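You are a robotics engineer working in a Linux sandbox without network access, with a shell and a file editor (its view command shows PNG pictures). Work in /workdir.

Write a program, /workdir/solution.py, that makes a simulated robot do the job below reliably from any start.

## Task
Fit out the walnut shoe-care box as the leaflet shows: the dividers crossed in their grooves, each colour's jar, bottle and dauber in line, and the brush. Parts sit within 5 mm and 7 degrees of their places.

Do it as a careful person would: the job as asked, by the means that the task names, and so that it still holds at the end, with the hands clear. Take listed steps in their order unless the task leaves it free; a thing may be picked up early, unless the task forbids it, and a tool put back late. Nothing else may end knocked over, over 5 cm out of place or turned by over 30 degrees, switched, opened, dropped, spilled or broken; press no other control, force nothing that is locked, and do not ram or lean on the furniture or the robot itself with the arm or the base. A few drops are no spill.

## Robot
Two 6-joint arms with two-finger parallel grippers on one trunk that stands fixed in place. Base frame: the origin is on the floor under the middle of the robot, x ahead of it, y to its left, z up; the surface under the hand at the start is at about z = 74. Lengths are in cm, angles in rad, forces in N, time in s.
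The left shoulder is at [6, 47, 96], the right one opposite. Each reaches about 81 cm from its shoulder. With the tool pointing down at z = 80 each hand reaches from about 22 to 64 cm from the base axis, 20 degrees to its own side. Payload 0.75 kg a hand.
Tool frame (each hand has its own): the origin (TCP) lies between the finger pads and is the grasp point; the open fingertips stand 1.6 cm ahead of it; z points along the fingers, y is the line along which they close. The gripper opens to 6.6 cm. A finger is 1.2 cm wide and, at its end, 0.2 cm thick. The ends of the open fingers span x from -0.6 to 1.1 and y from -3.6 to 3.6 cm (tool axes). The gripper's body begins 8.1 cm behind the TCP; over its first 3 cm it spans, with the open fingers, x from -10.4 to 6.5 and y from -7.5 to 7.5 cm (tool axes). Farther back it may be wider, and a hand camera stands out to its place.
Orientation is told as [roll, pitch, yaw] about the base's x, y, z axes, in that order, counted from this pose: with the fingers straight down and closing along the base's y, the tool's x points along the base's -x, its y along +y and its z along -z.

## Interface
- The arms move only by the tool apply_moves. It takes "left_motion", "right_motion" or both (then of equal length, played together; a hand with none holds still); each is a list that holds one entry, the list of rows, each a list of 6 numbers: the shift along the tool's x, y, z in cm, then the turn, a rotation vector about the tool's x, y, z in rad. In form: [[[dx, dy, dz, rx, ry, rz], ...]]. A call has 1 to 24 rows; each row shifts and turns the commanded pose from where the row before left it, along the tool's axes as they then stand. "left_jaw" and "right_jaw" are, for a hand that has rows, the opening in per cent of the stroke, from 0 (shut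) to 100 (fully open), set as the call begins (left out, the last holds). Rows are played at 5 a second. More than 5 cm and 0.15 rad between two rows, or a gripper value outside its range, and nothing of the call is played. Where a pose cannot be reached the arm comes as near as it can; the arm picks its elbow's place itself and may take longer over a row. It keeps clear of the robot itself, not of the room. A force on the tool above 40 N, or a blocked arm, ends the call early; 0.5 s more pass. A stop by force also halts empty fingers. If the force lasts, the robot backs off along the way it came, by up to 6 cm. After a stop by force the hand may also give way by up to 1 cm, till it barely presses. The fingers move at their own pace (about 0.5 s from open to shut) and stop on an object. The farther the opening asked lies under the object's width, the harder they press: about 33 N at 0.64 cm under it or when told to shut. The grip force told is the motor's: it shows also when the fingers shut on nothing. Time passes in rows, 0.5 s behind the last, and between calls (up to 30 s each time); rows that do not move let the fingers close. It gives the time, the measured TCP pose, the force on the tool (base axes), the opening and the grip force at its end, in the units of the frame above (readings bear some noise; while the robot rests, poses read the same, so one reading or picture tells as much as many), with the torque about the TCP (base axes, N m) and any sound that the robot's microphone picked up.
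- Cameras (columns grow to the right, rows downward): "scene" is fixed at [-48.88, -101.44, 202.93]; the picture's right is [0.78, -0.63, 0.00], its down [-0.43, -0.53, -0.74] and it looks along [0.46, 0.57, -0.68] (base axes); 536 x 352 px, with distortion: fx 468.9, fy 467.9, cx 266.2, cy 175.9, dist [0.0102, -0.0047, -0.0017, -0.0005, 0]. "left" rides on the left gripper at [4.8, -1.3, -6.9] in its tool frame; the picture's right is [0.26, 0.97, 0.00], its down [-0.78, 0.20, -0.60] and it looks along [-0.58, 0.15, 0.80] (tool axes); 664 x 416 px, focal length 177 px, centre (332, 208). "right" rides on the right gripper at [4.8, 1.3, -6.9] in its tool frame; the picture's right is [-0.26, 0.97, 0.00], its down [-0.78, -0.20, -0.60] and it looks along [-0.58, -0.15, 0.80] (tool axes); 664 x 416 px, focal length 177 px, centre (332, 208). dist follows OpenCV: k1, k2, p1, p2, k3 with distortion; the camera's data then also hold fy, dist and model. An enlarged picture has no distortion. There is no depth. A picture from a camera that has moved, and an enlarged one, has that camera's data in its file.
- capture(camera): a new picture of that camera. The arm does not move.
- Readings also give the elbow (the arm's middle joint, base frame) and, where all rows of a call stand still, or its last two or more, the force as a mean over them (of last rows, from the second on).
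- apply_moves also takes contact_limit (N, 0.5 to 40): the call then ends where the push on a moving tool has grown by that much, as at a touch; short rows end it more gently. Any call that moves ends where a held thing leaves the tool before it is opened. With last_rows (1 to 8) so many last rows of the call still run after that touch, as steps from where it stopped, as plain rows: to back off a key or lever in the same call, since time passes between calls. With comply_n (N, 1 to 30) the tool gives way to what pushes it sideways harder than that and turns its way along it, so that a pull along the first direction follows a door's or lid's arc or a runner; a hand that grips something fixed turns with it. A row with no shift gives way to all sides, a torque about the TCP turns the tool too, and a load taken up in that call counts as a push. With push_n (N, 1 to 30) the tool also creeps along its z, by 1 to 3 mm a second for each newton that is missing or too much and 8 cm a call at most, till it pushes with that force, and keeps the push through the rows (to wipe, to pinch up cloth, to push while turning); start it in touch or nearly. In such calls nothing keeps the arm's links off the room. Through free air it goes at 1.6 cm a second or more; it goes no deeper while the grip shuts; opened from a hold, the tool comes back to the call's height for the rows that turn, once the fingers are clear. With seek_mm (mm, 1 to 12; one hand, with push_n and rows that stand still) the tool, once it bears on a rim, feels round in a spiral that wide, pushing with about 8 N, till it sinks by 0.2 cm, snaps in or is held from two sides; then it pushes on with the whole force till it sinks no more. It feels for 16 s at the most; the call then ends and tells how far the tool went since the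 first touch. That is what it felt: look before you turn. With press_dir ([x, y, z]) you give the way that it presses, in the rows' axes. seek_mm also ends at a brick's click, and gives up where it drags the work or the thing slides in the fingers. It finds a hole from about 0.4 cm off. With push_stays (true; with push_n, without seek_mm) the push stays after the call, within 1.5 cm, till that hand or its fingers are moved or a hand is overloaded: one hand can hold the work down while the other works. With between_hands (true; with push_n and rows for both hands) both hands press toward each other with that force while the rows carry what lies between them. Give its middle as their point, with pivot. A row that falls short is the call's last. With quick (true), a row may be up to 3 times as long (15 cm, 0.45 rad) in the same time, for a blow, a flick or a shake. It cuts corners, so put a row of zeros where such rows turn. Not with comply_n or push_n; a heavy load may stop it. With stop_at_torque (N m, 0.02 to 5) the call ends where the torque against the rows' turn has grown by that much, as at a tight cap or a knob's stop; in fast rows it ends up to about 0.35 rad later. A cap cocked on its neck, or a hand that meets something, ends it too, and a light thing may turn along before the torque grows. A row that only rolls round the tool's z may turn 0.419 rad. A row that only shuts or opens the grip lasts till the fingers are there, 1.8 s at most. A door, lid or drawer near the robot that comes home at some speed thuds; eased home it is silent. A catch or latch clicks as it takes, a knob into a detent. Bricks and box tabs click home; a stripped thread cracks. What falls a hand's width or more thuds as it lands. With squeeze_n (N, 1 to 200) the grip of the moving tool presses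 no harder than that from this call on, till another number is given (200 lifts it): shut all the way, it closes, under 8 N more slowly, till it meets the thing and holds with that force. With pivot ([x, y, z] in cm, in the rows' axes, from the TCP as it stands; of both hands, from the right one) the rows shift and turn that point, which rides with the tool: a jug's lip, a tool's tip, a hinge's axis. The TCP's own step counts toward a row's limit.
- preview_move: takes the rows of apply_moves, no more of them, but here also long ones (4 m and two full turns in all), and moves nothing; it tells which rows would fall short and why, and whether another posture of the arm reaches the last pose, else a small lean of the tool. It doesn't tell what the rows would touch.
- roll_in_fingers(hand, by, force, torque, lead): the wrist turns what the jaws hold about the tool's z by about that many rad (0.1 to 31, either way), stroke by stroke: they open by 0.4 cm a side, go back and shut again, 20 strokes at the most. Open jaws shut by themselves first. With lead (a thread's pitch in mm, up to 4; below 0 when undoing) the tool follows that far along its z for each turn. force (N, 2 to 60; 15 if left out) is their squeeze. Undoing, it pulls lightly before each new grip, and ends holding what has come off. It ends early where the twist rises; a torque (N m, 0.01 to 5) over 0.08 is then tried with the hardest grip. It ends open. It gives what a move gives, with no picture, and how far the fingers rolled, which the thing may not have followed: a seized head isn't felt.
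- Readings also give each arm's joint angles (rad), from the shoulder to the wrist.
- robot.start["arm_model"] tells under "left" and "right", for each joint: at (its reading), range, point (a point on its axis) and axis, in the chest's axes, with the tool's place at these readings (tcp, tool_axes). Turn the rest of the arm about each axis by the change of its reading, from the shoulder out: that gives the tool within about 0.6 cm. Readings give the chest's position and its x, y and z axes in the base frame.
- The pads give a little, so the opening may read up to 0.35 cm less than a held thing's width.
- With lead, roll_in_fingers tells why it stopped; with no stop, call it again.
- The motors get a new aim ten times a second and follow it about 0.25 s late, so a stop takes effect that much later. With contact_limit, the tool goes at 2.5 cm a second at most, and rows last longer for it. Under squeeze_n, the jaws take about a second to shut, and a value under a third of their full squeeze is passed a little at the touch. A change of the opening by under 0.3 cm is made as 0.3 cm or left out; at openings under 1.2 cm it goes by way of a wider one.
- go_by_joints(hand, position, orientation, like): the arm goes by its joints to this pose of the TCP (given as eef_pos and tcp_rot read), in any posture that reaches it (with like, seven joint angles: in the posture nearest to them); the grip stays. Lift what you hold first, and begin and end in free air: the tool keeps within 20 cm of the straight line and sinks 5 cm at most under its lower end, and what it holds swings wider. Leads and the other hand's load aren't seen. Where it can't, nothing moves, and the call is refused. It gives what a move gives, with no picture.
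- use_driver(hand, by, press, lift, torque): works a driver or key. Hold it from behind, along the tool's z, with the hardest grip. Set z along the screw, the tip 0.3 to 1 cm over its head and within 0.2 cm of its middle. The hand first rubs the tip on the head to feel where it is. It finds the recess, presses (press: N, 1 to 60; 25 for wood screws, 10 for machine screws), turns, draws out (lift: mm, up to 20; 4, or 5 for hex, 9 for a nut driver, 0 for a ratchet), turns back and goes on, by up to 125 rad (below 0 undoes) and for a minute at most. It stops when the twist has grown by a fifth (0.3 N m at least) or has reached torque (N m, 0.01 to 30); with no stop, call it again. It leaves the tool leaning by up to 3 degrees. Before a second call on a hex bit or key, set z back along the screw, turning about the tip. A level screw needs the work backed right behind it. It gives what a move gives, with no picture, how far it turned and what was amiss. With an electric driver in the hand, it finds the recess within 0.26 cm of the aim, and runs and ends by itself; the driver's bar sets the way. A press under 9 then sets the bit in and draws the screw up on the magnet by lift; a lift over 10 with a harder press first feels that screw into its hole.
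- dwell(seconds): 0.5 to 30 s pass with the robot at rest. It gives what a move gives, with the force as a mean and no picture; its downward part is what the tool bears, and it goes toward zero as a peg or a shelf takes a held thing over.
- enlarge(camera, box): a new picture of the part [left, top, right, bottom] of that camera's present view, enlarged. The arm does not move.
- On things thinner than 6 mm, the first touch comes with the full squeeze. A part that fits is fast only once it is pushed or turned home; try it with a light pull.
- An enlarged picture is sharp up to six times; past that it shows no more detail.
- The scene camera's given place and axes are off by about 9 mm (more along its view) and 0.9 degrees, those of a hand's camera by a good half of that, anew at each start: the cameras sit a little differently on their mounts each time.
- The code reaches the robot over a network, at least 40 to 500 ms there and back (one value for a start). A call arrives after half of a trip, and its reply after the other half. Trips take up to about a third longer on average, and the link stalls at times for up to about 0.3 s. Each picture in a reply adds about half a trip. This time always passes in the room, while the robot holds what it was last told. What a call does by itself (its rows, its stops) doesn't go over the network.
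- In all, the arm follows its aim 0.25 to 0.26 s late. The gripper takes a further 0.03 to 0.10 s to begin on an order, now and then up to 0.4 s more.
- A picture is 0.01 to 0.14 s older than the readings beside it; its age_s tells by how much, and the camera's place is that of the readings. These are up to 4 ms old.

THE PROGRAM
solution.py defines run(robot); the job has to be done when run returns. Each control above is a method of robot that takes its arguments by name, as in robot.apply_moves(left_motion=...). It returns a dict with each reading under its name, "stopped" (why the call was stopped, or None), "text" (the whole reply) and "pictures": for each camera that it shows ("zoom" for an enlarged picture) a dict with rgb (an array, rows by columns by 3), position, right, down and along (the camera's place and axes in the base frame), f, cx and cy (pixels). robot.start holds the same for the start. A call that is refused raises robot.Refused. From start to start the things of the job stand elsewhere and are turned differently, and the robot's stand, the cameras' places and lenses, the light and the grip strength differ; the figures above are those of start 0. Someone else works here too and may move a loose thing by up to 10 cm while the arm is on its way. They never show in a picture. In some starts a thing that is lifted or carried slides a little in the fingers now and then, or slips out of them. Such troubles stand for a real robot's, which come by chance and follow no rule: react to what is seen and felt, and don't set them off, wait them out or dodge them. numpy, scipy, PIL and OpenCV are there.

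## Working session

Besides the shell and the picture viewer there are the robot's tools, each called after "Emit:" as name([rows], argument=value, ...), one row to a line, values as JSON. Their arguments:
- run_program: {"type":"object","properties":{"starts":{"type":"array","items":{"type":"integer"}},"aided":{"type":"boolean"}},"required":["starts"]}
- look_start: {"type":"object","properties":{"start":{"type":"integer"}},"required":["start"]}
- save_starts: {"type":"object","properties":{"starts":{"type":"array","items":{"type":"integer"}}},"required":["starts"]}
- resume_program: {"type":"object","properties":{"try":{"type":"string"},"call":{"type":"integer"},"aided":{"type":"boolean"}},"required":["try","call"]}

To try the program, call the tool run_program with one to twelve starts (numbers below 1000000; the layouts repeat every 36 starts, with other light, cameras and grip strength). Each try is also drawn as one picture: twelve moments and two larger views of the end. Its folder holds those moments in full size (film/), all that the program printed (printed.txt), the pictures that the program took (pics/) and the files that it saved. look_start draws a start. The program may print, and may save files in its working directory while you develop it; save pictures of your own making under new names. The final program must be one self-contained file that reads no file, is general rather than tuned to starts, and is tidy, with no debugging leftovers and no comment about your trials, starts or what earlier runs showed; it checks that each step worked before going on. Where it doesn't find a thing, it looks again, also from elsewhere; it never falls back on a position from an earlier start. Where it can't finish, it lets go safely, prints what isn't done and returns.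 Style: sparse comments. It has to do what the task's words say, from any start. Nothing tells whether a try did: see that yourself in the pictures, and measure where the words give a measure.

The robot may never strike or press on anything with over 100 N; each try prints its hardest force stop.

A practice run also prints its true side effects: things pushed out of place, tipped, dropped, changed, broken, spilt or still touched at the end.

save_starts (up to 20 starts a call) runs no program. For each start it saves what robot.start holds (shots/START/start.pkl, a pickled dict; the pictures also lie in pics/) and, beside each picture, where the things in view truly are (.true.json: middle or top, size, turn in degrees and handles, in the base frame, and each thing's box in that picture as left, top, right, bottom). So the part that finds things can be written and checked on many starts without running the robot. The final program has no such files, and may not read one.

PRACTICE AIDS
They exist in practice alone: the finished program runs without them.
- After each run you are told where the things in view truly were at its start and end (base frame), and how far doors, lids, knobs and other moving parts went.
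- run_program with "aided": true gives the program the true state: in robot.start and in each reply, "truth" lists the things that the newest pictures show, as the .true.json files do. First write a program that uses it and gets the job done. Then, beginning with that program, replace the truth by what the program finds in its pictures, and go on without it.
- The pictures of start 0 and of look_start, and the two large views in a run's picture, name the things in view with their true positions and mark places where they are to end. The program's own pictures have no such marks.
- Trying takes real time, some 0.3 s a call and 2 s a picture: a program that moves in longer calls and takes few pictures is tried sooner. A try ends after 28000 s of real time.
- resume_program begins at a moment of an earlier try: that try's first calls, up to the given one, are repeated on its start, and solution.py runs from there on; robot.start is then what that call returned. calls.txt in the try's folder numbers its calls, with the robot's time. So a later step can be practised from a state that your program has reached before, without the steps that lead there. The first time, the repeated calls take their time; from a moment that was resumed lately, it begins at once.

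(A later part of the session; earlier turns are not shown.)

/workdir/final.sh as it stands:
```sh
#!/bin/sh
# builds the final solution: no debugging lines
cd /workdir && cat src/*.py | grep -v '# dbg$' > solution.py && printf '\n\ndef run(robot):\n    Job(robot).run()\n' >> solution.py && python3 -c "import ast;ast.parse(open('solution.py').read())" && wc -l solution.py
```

```bash
cd /workdir; cat src/g_plan.py
```

```text
# ---------------------------------------------------------------- planning

LIFT, STAGE = 4.4, 9.0  # how far a part is raised after a pick, and from how far a hand comes to take one over
HANDOVER = 12.0


class Seat:
    """A place for a part, in the box's frame if it lies in the box."""

    def __init__(self, kind, T, boxed=True):
        self.kind, self.T, self.boxed = kind, T, boxed

    def offset(self, T):
        """How far a part's middle lies from its place, and by what angle it is turned out of it."""
        D = inv(self.T) @ T
        angle = math.atan2(np.linalg.norm(D[:2, 2]), D[2, 2])
        if not self.kind.round:
            angle = math.hypot(angle, math.atan2(D[1, 0], abs(D[0, 0])))
        return np.linalg.norm(carry(D, self.kind.middle) - self.kind.middle), angle

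    def holds(self, T):
        shift, angle = self.offset(T)
        return shift < (0.42 if self.kind.size[1] > 3 else 0.32) and angle < 0.1


STEPS = [[Seat(LONG, planar(*CROSS, FLOOR, np.pi / 2))],
         [Seat(SHORT, planar(CROSS[0], y, FLOOR, 0)) for y in GROOVES],
         [Seat(kind, pose((JAR_ROW, y, FLOOR))) for kind, y in zip(JARS, COLUMNS)],
         [Seat(kind, pose((BOTTLE_ROW, y, FLOOR))) for kind, y in zip(BOTTLES, COLUMNS)],
         [Seat(kind, pose((HOLE_ROW, y, FLOOR))) for kind, y in zip(DAUBERS, COLUMNS)],
         [Seat(BRUSH, pose((0, BAY, FLOOR)))]]


class Leg:
    """One pick and one placing: the arm, its grasp in the part's frame, and the part's turns at both ends."""

    def __init__(self, cost=np.inf, part=None, seat=None, arm=None, grips=None, grasp=None, turns=None):
        self.cost, self.part, self.seat, self.arm, self.grips, self.grasp, self.turns = cost, part, seat, arm, grips, grasp, turns
        self.relay = False


def cheapest(legs):
    return min(legs, key=lambda leg: leg.cost, default=Leg())


class Planner:
    """Chooses arms and grasps. A part gets to its seat at once, by way of a station, or from hand to hand."""

    def __init__(self, bench):
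        self.bench, self.known = bench, {}
        self.failures, self.misses = [], collections.Counter()

    def costs(self, arm, part, T, grips, grasp=None, more=()):
        """The cost of holding the part at T, for each of its turns and grasps."""
        tools = T @ part.kind.turns[:, None] @ (grips.poses if grasp is None else grasp)
        cost = 0.7 * arm.strain(tools) + 0.3 * arm.strain(shifted(tools, LIFT * UP)) + 1.5 * (1 + tools[..., 2, 2])
        cost[(np.abs(tools[..., 2, 1]) > grips.slant) | (tools[..., 2, 2] > -0.4 + 0.2 * (grasp is not None))] = np.inf
        fair = np.isfinite(cost)
        if fair.any():
            balls = gripper_balls(arm.side, grips.gape)
            body = balls[:, 3] > 1.5
            balls[~body, 3] *= 1 if grips is part.kind.grips else 0.5
            fingers, depth = self.bench.room(tools[fair], balls[~body], part, more)
            rest, deeper = self.bench.room(tools[fair], balls[body], part, more)
            cost[fair] += (8 * np.maximum(0.5 - fingers, 0) ** 2 + 2 * np.maximum(1.5 - rest, 0) ** 2 + 0.15 * np.maximum(depth, deeper)
                           + np.where((fingers < -0.15) | (rest < 0.1), np.inf, 0))
            for hand, tool in self.failures:
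                if hand == arm.hand:
                    cost[fair] += 1.5 * np.exp(-((tools[fair] - tool) ** 2 * (20, 20, 20, 1)).sum((1, 2)) / 4)
        return cost

    def options(self, arm, part, T):
        key = arm.hand, id(part), T.tobytes()
            self.known[key] = self.costs(arm, part, T, part.kind.grips)

    def leg(self, part, source, seat):
        kind, legs = part.kind, []
        for arm in self.bench.arms:
            pick, place = self.options(arm, part, source), self.options(arm, part, self.bench.where(seat))
            cost = pick.min(0) + place.min(0) + kind.grips.awkward + 3 * self.misses[arm, seat]
            g = cost.argmin()
            legs.append(Leg(cost[g], part, seat, arm, kind.grips, kind.grips.poses[g], kind.turns[[pick[:, g].argmin(), place[:, g].argmin()]]))
        return cheapest(legs)

    def lift(self, part):
        """The leg that takes up a part by a spare grasp, for the other hand."""
        kind, legs = part.kind, []
        for arm in self.bench.arms:
            cost = self.costs(arm, part, self.bench.where(part), kind.spare) + kind.spare.awkward + HANDOVER
            t, g = np.unravel_index(cost.argmin(), cost.shape)
            legs.append(Leg(cost[t, g], part, None, arm, kind.spare, kind.spare.poses[g], kind.turns[[t]]))
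        return cheapest(legs)

    def stations(self, part):
        """Free places where the part can wait for another grasp."""
        bench, kind = self.bench, part.kind
        seats = STEPS[4] if kind in DAUBERS else STEPS[2] + STEPS[3] if kind.round else []
        seats = [s for s in seats if not bench.crowded(part, bench.where(s))]
        if kind in DAUBERS:
            return seats
        yaws = [0] if kind.round else np.arange(6) * np.pi / 6
        spots = np.array([planar(x, y, TABLE, yaw) for x, y, yaw in grid(np.arange(bench.ground.front, 60, 3.0), np.arange(-27, 28, 3.0), yaws)])
        spots = spots[bench.ground.bears(spots, kind.balls) & (bench.room(shifted(spots, 2 * UP), kind.balls, part)[0] > 1.5)]
        reach = np.max([np.linalg.norm(spots[:, :3, 3] - arm.links.shoulder, axis=1) for arm in bench.arms], 0)
        return seats + [Seat(kind, T, False) for T in spots[np.argsort(reach, kind="stable")][:8 if kind.round else 30]]

    def by_way_of(self, part, station, goals):
        """What it costs to stop at a station, and to go on from there."""
        toll = 2.5 if part.kind in JARS + BOTTLES else 4.0
        return toll + cheapest(self.leg(part, self.bench.where(station), seat) for seat in goals).cost

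    def plan(self, part, seat, direct=True):
        """The first leg of the easiest way to the seat."""
        source = self.bench.where(part)
        best = self.leg(part, source, seat) if direct else Leg()
        for station in self.stations(part) if best.cost > 4 else ():
            first = self.leg(part, source, station)
            if station is not seat and first.cost + 2.5 < best.cost:
                first.cost, first.relay = first.cost + self.by_way_of(part, station, [seat]), True
                best = cheapest([best, first])
        return cheapest([best, self.lift(part)]) if direct and best.cost > HANDOVER else best

    def onward(self, arm, seat):
        """The leg that takes the held part, as it sits in the fingers, to a seat."""
        part, grasp = arm.held
        cost = self.costs(arm, part, self.bench.where(seat), arm.grips, grasp)[:, 0] + 3 * self.misses[arm, seat]
        return Leg(cost.min(), part, seat, arm, arm.grips, grasp, part.kind.turns[[0, cost.argmin()]])

    def meeting_poses(self, giver):
        """Poses of the held part between the arms, with what they cost the giver."""
        bench, (part, grasp) = self.bench, giver.held
        angles = grid(-giver.side * np.radians(np.arange(0, 121, 20)), np.radians(np.arange(0, 91, 15)), np.radians(np.arange(0, 360, 20)))
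        tools = np.array([tool_pose((0, 0, 0), *a) for a in angles])
        tools = shifted(tools, -carry(tools @ inv(grasp), [part.kind.middle])[:, 0])
        tools = np.concatenate([shifted(tools, point) for point in grid((32, 40), [0], (TABLE + 15, TABLE + 22))])
        cost = giver.strain(tools) + giver.strain(backed(tools, 6)) + np.maximum(0.3 + giver.side * tools[:, 1, 2], 0) * 10
        tools, cost = tools[cost < 3], cost[cost < 3]
        free, depth = bench.room(tools, giver.balls)
        return tools @ inv(grasp), cost + 2 * np.maximum(3 - free, 0) + depth + 0.03 * (tools[:, 2, 3] - TABLE)

    def handover(self, giver, grips, onward):
        """The leg in which the other hand takes the held part in the air, given what each of its grasps costs from then on."""
        bench, (part, grasp), taker = self.bench, giver.held, self.bench.other(giver)
        places, base = self.meeting_poses(giver)
        theirs, mine = gripper_balls(giver.side, giver.opening + 1.2), gripper_balls(taker.side, grips.gape)
        points, legs = carry(np.array([grasp, backed(grasp, 3)]), theirs[:, :3]), []
        for g, turned in grid(np.flatnonzero(np.isfinite(onward)), part.kind.turns[::1 + part.kind.round]):
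            tool = turned @ grips.poses[g]
            own = carry(np.array([backed(tool, d) for d in (0, 2, 5)]), mine[:, :3])
            space = (np.linalg.norm(own[:, :, None, None] - points, axis=-1) - mine[:, 3, None, None] - theirs[:, 3]).min(axis=(0, 2, 3))
            tight = 3 * np.maximum(np.where(mine[:, 3] > 1.5, 2.5, 1.2) - space, 0).max() ** 2
            if space.min() > 0.4 and len(places):
                tools = places @ tool
                cost = base + taker.strain(tools) + taker.strain(backed(tools, STAGE)) + np.maximum(0.3 + taker.side * tools[:, 1, 2], 0) * 10
                few = np.argsort(cost)[:6]
                free, depth = bench.room(tools[few], mine)
                cost = cost[few] + 2 * np.maximum(3 - free, 0) + depth + onward[g] + grips.awkward[g] + tight
                legs.append(Leg(cost.min(), part, Seat(part.kind, places[few[cost.argmin()]], False), taker, grips, grips.poses[g], [turned]))
        return cheapest(legs)

    def go_on(self, arm, goals, due):
        """The next leg for a held part. Its goals may be taken now only if they are due."""
        self.known, part, taker = {}, arm.held[0], self.bench.other(arm)
        kind, direct = part.kind, goals if due else []
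        stops = [(seat, 0.0) for seat in direct] + [(s, self.by_way_of(part, s, goals)) for s in self.stations(part) if s not in direct]
        best = Leg()
        for seat, later in stops if arm.grips is kind.grips else ():
            leg = self.onward(arm, seat)
            leg.cost, leg.relay = leg.cost + min(later, 40), seat not in direct
            best = cheapest([best, leg])
        if best.cost > 25 and stops:
            onward = np.min([self.options(taker, part, self.bench.where(seat)).min(0) + later for seat, later in stops], 0)
            best = cheapest([best, self.handover(arm, kind.grips, onward + HANDOVER)])
        return best if best.cost < 60 else self.handover(arm, kind.spare, np.zeros(len(kind.spare.poses)))

    def bars(self, seats, part):
        """Tells whether filling the seats would put a loose part out of the hands' reach."""
        bench, grips = self.bench, part.kind.grips
        if part.T is None or part.seat:
            return False
        coming = [(seat.kind.shape, bench.where(seat)) for seat in seats]
        now, later = (np.min([self.costs(arm, part, bench.where(part), grips, more=more) + grips.awkward for arm in bench.arms])
                      for more in ((), coming))
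        return later > now + 2

    def next_leg(self, seats):
        """Among the open seats of a step, those whose parts have to change hands come first."""
        self.known = {}
        brush = self.bench.parts[-1]
        if seats[0].kind in DAUBERS and self.bars(seats, brush):
            leg = self.plan(brush, STEPS[-1][0], direct=False)
            if np.isfinite(leg.cost):
                return leg
        legs = [self.plan(part, seat) for seat in seats for part in self.bench.parts
                if part.kind is seat.kind and part.T is not None and part.seat is None]
        legs = [leg for leg in legs if np.isfinite(leg.cost)]
        waiting = [leg for leg in legs if leg.part.boxed]
        relays = [leg for leg in legs if leg.relay]
        if seats[0].kind is SHORT or not legs:
            return min(waiting or legs, key=lambda leg: leg.cost, default=None)
        return max(waiting or relays or legs, key=lambda leg: leg.cost)
```

```bash
cd /workdir; cat src/h_job.py; cat dev/hook.py dev/main_exp.py
```

```text
# ---------------------------------------------------------------- the job

def skew(grasp):
    """How far the fingers are canted against the faces of a brush or a divider."""
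    return abs(grasp[1, 1] * grasp[2, 1])


class Job:
    def __init__(self, robot):
        self.bench = Bench(robot)
        self.planner = Planner(self.bench)
        self.checked, self.detours = [], 0

    def close_on(self, arm, leg, goal):
        arm.grip(0)
        print("   opening", arm.opening, gap(arm.tool, goal).round(3))  # dbg
        if not -0.45 < arm.opening - leg.grips.width < 0.25 + skew(leg.grasp):
            self.planner.failures.append((arm.hand, goal))
            raise Mishap("the fingers missed the %s" % leg.part.kind.name)

    def pick(self, leg):
        bench, arm, part, kind = self.bench, leg.arm, leg.part, leg.part.kind
        bench.call(arm)
        arm.jaw, self.detours = OPEN, 0
        T = bench.where(part) @ leg.turns[0]
        tip = carry(T @ leg.grasp, (PAD, 0, TIP))[2]
        above = max(1.0, (carry(T, kind.balls[:, :3])[:, 2] + kind.balls[:, 3]).max() - tip) + 0.6
        bench.travel(arm, arm.angles(shifted(T @ leg.grasp, (above + 2.5) * UP))[0])
        shot = bench.shoot(arm)
        bench.check_box(shot)
        T = bench.where(part) @ leg.turns[0]
        score, seen = bench.measure_either(part, T, [shot], 0.3, 0.0 if T[2, 2] > 0.999 else 0.03)
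        print("  pick", kind.name, arm.hand, "score", round(score, 2), "off", gap(T, seen).round(2), "lean", round(math.degrees(math.asin(leg.grasp[0, 2]))), "cost", round(leg.cost, 1), "relay" * leg.relay, "spare" * (leg.seat is None))  # dbg
        if score < 0.27:
            part.T = None
            raise Mishap("the %s isn't where it was" % kind.name)
        bench.put(part, seen)
        if not bench.roll_call(shot, part) or seen[:3, 2] @ T[:3, 2] < 0.9:
            raise Mishap("something has moved")
        goal = seen @ leg.grasp
        arm.jaw = min(OPEN, leg.grips.gape + 2.5 * skew(leg.grasp))
        goal = shifted(goal, max(0, TABLE + 0.05 - carry(goal, arm.balls[:, :3])[:, 2].min()) * UP)
        arm.glide(shifted(goal, above * UP))
        arm.settle(goal, CONTACT, 0.15)
        arm.descend(goal, CONTACT)
        grasp = inv(seen) @ arm.tool
        print("   down", gap(arm.tool, goal).round(3))  # dbg
        self.close_on(arm, leg, goal)
        grasp = grasp @ pose((0, carry(inv(grasp), carry(leg.grasp, CONTACT))[1], 0))
        arm.held, arm.grips = (part, grasp), leg.grips
        part.T, part.searches, part.vain = None, SEARCHES, []
        arm.glide(shifted(arm.tool, LIFT * UP), 1.2, False)
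        self.see_held(arm, bench.shoot(arm), trim=False)

    def hand_over(self, giver, leg):
        bench, taker, part = self.bench, leg.arm, leg.part
        bench.call(giver)
        bench.travel(giver, giver.angles(leg.seat.T @ giver.held[1])[0])
        self.see_held(giver, bench.shoot(giver))
        T = giver.load @ leg.turns[0]
        taker.jaw, bench.busy = OPEN, taker
        bench.travel(taker, taker.angles(backed(T @ leg.grasp, STAGE))[0])
        try:
            taker.jaw = leg.grips.gape
            for distance in (4.5, 2.0):
                taker.glide(backed(T @ leg.grasp, distance), 1.5)
                score, seen = bench.measure_either(part, T, [bench.shoot(taker)], 0.35, 0.03)
                print("  take", part.kind.name, taker.hand, "score", round(score, 2), "off", gap(T, seen).round(2), "cost", round(leg.cost, 1))  # dbg
                if score < 0.25 or seen[:3, 2] @ T[:3, 2] < 0.9:
                    giver.held = part, giver.held[1] if score < 0.25 else inv(seen) @ giver.tool
                    raise Mishap("the %s isn't held as it seemed" % part.kind.name)
                T = seen
            taker.glide(T @ leg.grasp, 1.0)
            taker.settle(T @ leg.grasp, CONTACT)
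            self.close_on(taker, leg, T @ leg.grasp)
        except Mishap:
            taker.grip(leg.grips.gape)
            taker.glide(backed(taker.tool, STAGE), 1.5, False)
            raise
        taker.held, taker.grips, giver.held = (part, leg.grasp), leg.grips, None
        giver.grip(min(OPEN, giver.opening + 1.2))
        giver.glide(backed(giver.tool, 6), 1.5, False)
        bench.call(taker)
        self.see_held(taker, bench.shoot(taker))

    def see_held(self, arm, shot, trim=True):
        """Measures how the part sits in the fingers, by a picture of either hand. Without trim, only a real slide counts."""
        (part, grasp), tool, T, own = arm.held, arm.tool, arm.load, shot.arm is arm
        cant = 0.15 * skew(grasp) * (not part.kind.round)
        blockers, fits = self.bench.things() + [(GRIPPER, tool)] * (not own), []
        for scale in (1, 4):
            shifts, turns = (0.2 * scale, 0.05, 0.2 * scale), (0.015 + cant * scale, 0.04 * scale, 0.012)
            if not own:
                shifts, turns = (0.12, 0, 0.12), (0, 0.04 * scale, 0)
            freedom = loose(carry(tool, CONTACT), shifts, turns, tool[:3, :3])
            fits.append(fit([(shot, part.kind.shape, T)], freedom, blockers))
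        slid = fits[1].score > fits[0].score + 0.05
        found = fits[int(slid)]
        print("   lifted" if not trim else "   held" if own else "   watched", [round(float(f.score), 2) for f in fits], found.count, gap(inv(tool) @ T, inv(tool) @ found.motion @ T).round(3))  # dbg
        if found.score > 0.2 and (trim or slid):
            arm.held = part, inv(found.motion @ T) @ tool

    def aim(self, leg, depth, watched):
        """Looks at the seat and at the part in the fingers, and hovers just over the seat. Gives the tool's pose that seats the part."""
        bench, arm = self.bench, leg.arm
        for _ in range(4):
            if watched:
                side = bench.watch(arm, arm.load[:3, 3] + UP)
                box_there = bench.check_box(side)
            shot = bench.shoot(arm)
            self.see_held(arm, shot)
            box = bench.check_box(shot)
            if watched:
                side.camera = box @ inv(box_there) @ side.camera
                self.see_held(arm, side)
            if not bench.roll_call(shot) and not leg.seat.boxed:
                raise Mishap("something has moved")
            goal = (box @ leg.seat.T if leg.seat.boxed else leg.seat.T) @ leg.turns[1] @ arm.held[1]
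            if np.linalg.norm(gap(arm.tool, goal)[3:]) < 0.1:
                arm.glide(shifted(goal, (depth + 0.5) * UP), 1.0)
                return goal
            self.approach(leg, depth)
        raise Mishap("the %s doesn't stay put in the fingers" % leg.part.kind.name)

    def approach(self, leg, depth):
        arm = leg.arm
        other = self.planner.onward(arm, leg.seat)
        if not np.isfinite(other.cost):
            raise Mishap("the %s can't be put down as it is held" % leg.part.kind.name)
        leg.turns = other.turns
        goal = self.bench.where(leg.seat) @ leg.turns[1] @ arm.held[1]
        self.bench.call(arm)
        self.bench.travel(arm, arm.angles(shifted(goal, (depth + 1.8) * UP))[0])

    def work_in(self, arm, goal, start, end, rows, sway):
        """Lowers the part from one height over its seat to another, swaying it lightly so that it finds its way."""
        part, grasp = arm.held
        foot = inv(grasp)[:3, 3]
        axes = (goal @ inv(grasp))[:2, :2]
        light = arm.nimble(arm.angles(goal)[0], foot)
        sway = sway * np.array([1, 1, 0.0 if part.kind.round else 0.08])
        path = [arm.now]
        for k in range(1, rows + 1):
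            wave = sway * np.sin(2 * np.pi * k / np.array([17, 7.3, 11.5])) * min(1, (rows - k) / 2)
            c = arm.angles(shifted(goal, (start + (end - start) * k / rows) * UP))[0]
            path.append(c + light @ np.r_[axes @ wave[:2], wave[2]])
        arm.track(np.array(path))
        print("   work", round(start, 1), round(end, 1), "left", round(arm.height(goal, CONTACT), 2), gap(arm.tool, goal).round(3))  # dbg
        return arm.height(goal, CONTACT)

    def insert(self, arm, goal, depth, attempt):
        """Works a divider or a dauber into its narrow seat, and tells whether it went home."""
        sway = (0.12, 0.18, 0.25)[attempt % 3]
        arm.settle(goal, inv(arm.held[1])[:3, 3], 0.06)
        print("   hover", gap(arm.tool, shifted(goal, (depth + 0.5) * UP)).round(3))  # dbg
        if (self.work_in(arm, goal, depth + 0.3, depth - 0.6, 20, sway) > depth - 0.2
                or self.work_in(arm, goal, depth - 0.6, depth - 1.1, 14, sway) > depth - 0.6):
            return False
        left = self.work_in(arm, goal, depth - 1.1, -0.3, 18, 0.08)
        return left < 0.2 or left < 1.3 and self.work_in(arm, goal, -0.3, -0.7, 18, 0.15) < 0.2

    def lower(self, arm, goal, sway):
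        arm.settle(goal, inv(arm.held[1])[:3, 3], 0.1)
        arm.glide(shifted(goal, -0.2 * UP), 0.8, False)
        print("   down", gap(arm.tool, goal).round(3))  # dbg
        return arm.height(goal, CONTACT) < 0.1 or self.work_in(arm, goal, -0.2, -0.6, 8, sway) < 1.0

    def place(self, leg):
        bench, arm, part, kind = self.bench, leg.arm, leg.part, leg.part.kind
        depth = RIM - FLOOR if leg.seat.boxed else 0.0
        self.approach(leg, depth)
        narrow = leg.seat.boxed and kind.size[1] < 3
        hidden = kind in DAUBERS and not -0.2 < -arm.held[1][2, 0] < 0.6
        for attempt in range(4):
            goal = self.aim(leg, depth, narrow and (hidden or attempt > 0))
            if self.insert(arm, goal, depth, attempt) if narrow else self.lower(arm, goal, 0.1 * leg.seat.boxed):
                break
            arm.glide(shifted(goal, (depth + 1.8) * UP), 1.0, False)
            bench.calibration.unsettle(0.1, 0.005)
        else:
            self.planner.failures.append((arm.hand, goal))
            self.planner.misses[arm, leg.seat] += 1
            raise Mishap("the %s doesn't go down" % kind.name)
        bench.calibration.unsettle(0.05, 0.002)
        bench.put(part, bench.where(leg.seat) @ leg.turns[1])
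        part.seat = None if leg.relay else leg.seat
        self.release(arm)
        shot, bench.just_found = bench.anchor(bench.shoot(arm)), False
        score, seen = bench.measure(part, bench.where(part), [shot], 0.25, 0.03)
        print("  placed", kind.name, round(score, 2), gap(bench.where(part), seen).round(3))  # dbg
        if score < 0.25:
            part.T = part.seat = None
        elif not leg.seat.boxed:
            bench.put(part, bench.measure(part, bench.where(part), [shot])[1])

    def release(self, arm):
        width, arm.held = arm.opening, None
        arm.grip(min(OPEN, width + 1.0))
        steps = np.array([shifted(arm.tool, rise * UP) for rise in np.arange(2.8, 7)])
        arm.glide(steps[np.minimum(self.bench.room(steps, gripper_balls(arm.side, OPEN))[0], 0.2).argmax()], 1.0, False)
        arm.jaw = OPEN
        arm.glide(shifted(arm.tool, 2.4 * UP), 2.0)

    def inspect(self, parts):
        """Checks seated parts from several sides; one that is out of place is taken as loose again."""
        bench, shots = self.bench, []
        for _ in range(4):
            target = np.mean([bench.where(part)[:3, 3] for part in parts], 0)
            shots.append(bench.anchor(bench.view(target + 3 * UP, 16, shots)))
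            if len(shots) > 1:
                found = [(part, *bench.measure(part, bench.where(part), shots, 0.2, 0.03)) for part in parts]
                for part, score, seen in found: print("  inspect", part.kind.name, round(score, 2), np.round(part.seat.offset(inv(bench.box) @ seen), 3))  # dbg
                found = [(part, score, seen) for part, score, seen in found if score < 0.3 or not part.seat.holds(inv(bench.box) @ seen)]
                parts = [part for part, _, _ in found]
                if not parts:
                    return True
        for part, score, seen in found:
            print("UNSEATED", part.kind.name)  # dbg
            bench.put(part, seen)
            part.seat, part.T = None, part.T if score >= 0.3 else None
        return False

    def abandon(self, arm):
        """Lays the held part down on a free spot, whichever way up."""
        bench, part, balls = self.bench, arm.held[0], arm.balls
        height = TABLE + (balls[:, 2] + balls[:, 3]).max() + 0.1
        spots = grid(np.arange(bench.ground.front, 60, 3.0), np.arange(-36, 37, 3.0), np.arange(8) * np.pi / 4)
        tools = np.array([tool_pose((x, y, height), azimuth) for x, y, azimuth in spots])
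        free, depth = bench.room(shifted(tools, 2 * UP), balls)
        goal = tools[(arm.strain(tools) + depth - 4 * free + 5 * ~bench.ground.bears(tools, balls[-len(part.kind.balls):])).argmin()]
        bench.call(arm)
        bench.travel(arm, arm.angles(shifted(goal, 2 * UP))[0])
        arm.glide(goal, 1.0, False)
        part.last = carry(arm.load, part.kind.middle)
        self.release(arm)

    def open_seats(self, step):
        return [seat for seat in step if not any(part.seat is seat for part in self.bench.parts)]

    def pass_on(self, arm, step):
        """Deals with a part that is in the hand with no leg under way."""
        part = arm.held[0]
        goals = [seat for seats in STEPS for seat in self.open_seats(seats) if seat.kind is part.kind]
        self.detours += 1
        leg = self.planner.go_on(arm, goals, goals[0] in step) if self.detours < 7 else Leg()
        if not np.isfinite(leg.cost):
            print("ABANDON", part.kind.name)  # dbg
            self.abandon(arm)
        elif leg.arm is arm:
            self.place(leg)
        else:
            self.hand_over(arm, leg)

    def advance(self):
        """Takes the next step, and tells whether there was one left."""
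        bench, planner = self.bench, self.planner
        step = next((step for step in STEPS if self.open_seats(step) or step not in self.checked), [])
        seats = self.open_seats(step)
        for arm in bench.arms:
            if arm.held:
                self.pass_on(arm, step)
                return True
        for part in bench.parts:
            if part.T is None and part.searches:
                bench.locate(part)
        if not step:
            return False
        if not seats:
            if self.inspect([part for part in bench.parts if part.seat in step or part.seat and part.kind.round and step is STEPS[-1]]):
                self.checked.append(step)
            return True
        leg = planner.next_leg(seats)
        if leg is None:
            doubtful = [part for part in bench.parts if part.searches and not part.seat and any(part.kind is seat.kind for seat in seats)]
            for part in doubtful:
                part.T = None
            return bool(doubtful)
        try:
            self.pick(leg)
        except Mishap:
            leg.part.vain += [] if leg.arm.held else [leg.part.last]
            leg.part.T = leg.part.T if len(leg.part.vain) % 2 else None
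            raise
        if leg.seat:
            self.place(leg)
        return True

    def recover(self, trouble):
        """Gets the busy arm clear and finds out what the hands still hold. Tells whether the work can go on."""
        bench, busy = self.bench, self.bench.busy
        if isinstance(trouble, Stopped):
            self.planner.failures.append((busy.hand, busy.tool))
        for arm in bench.arms:
            if arm.held:
                held, part = arm.held, arm.held[0]
                part.last, arm.held = carry(arm.load, part.kind.middle), None
                arm.grip(0)
                arm.held = held if arm.opening > arm.grips.width - 0.45 else None
        if busy.held:
            busy.glide(shifted(busy.tool, max(1.0, TABLE + RIM + 2 - busy.load[2, 3]) * UP), 1.0, False)
        elif busy.jaw < OPEN:
            self.release(busy)
        elif isinstance(trouble, Stopped):
            busy.glide(shifted(busy.tool, 3 * UP), 1.0, False)
        return not isinstance(trouble, BoxMoved) or bench.relocate_box() or bench.relocate_box()

    def finish(self):
        """Empties the hands and takes them clear."""
        for arm in self.bench.arms:
            if arm.held:
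                self.abandon(arm)
        for arm in self.bench.arms:
            self.bench.busy = arm
            self.bench.park(arm)
        return False

    def persist(self, step, turns):
        """Repeats a step, through mishaps, for as long as it has something to do."""
        trouble = None
        for _ in range(turns):
            try:
                if trouble and not self.recover(trouble):
                    return
                trouble = None
                if not step():
                    return
            except Mishap as mishap:
                trouble = mishap
                print("MISHAP", trouble, "opening", self.bench.busy.opening, self.bench.busy.tool[:3, 3].round(1))  # dbg

    def run(self):
        self.persist(lambda: not self.bench.survey(), 3)
        if self.bench.ground:
            self.persist(self.advance, 120)
        else:
            print("The box wasn't found.")
        self.persist(self.finish, 4)
        missing = [seat.kind.name for step in STEPS for seat in self.open_seats(step)]
        if missing:
            print("Not in place:", ", ".join(missing))
        else:
            print("The box is fitted out." if STEPS[-1] in self.checked else "The last check of the box is missing.")


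# ---- development hook
import pickle, sys, time, traceback
_log = open('log.txt', 'w')
def print(*a):
    _log.write(' '.join(str(x) for x in a) + '\n'); _log.flush()
class Recorder:
    def __init__(self, robot):
        self.robot, self.start, self.Refused, self.calls = robot, robot.start, robot.Refused, []
        self.truth = {}
        self.keep(robot.start)
    def keep(self, r):
        for i, t in enumerate(r.get('truth', [])): self.truth[t['name']] = t
    def __getattr__(self, name):
        def call(**k):
            r = getattr(self.robot, name)(**k)
            slim = {a: b for a, b in r.items() if a != 'pictures'}
            slim['pictures'] = {c: dict(p, rgb=cv2.imencode('.jpg', p['rgb'], [cv2.IMWRITE_JPEG_QUALITY, 96, cv2.IMWRITE_JPEG_SAMPLING_FACTOR, cv2.IMWRITE_JPEG_SAMPLING_FACTOR_444])[1]) for c, p in r.get('pictures', {}).items()}
            self.calls.append((name, k, slim)); self.keep(r)
            if r.get('stopped'): print('   STOP', len(self.calls), r['stopped'])
            if name in ('capture', 'enlarge'):
                _pictures[0] += 1; print('   [call %d picture %d]' % (len(self.calls), _pictures[0]))
            return r
        return call
    def save(self, **more):
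        pickle.dump(dict(start=self.start, calls=self.calls, fits=_fits, **more), open('rec.pkl', 'wb'))
_plain_fit, _fits = fit, {}
def fit(sights, freedom, blockers=(), coarse=True):
    found = _plain_fit(sights, freedom, blockers, coarse)
    for view, shape, T in sights:
        if hasattr(view, 'number') and view.number > 20:
            U = found.motion @ T
            E = shape.edges(carry(inv(U), view.eye), U[2, :3])
            _fits.setdefault(view.number, []).append(view.project(carry(U, E[:, :3])).astype(np.float32))
    return found
_plain_init, _pictures = Shot.__init__, [0]
def _numbered(self, *a, **k):
    _plain_init(self, *a, **k); self.number = _pictures[0]
Shot.__init__ = _numbered
def run(robot):
    np.set_printoptions(suppress=True, linewidth=200)
    robot = Recorder(robot)
    try:
        Job(robot).run()
    except Exception:
        print(traceback.format_exc())
    robot.save()
```

```bash
cd /workdir; rm -rf src_029; cp -r src src_029; ./final.sh; grep -n "dbg\|print(" solution.py; python3 -m pyflakes solution.py 2>&1 | head
```

```text
2039 solution.py
2029:            print("The box wasn't found.")
2033:            print("Not in place:", ", ".join(missing))
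2035:            print("The box is fitted out." if STEPS[-1] in self.checked else "The last check of the box is missing.")
python3.13: No module named pyflakes
```

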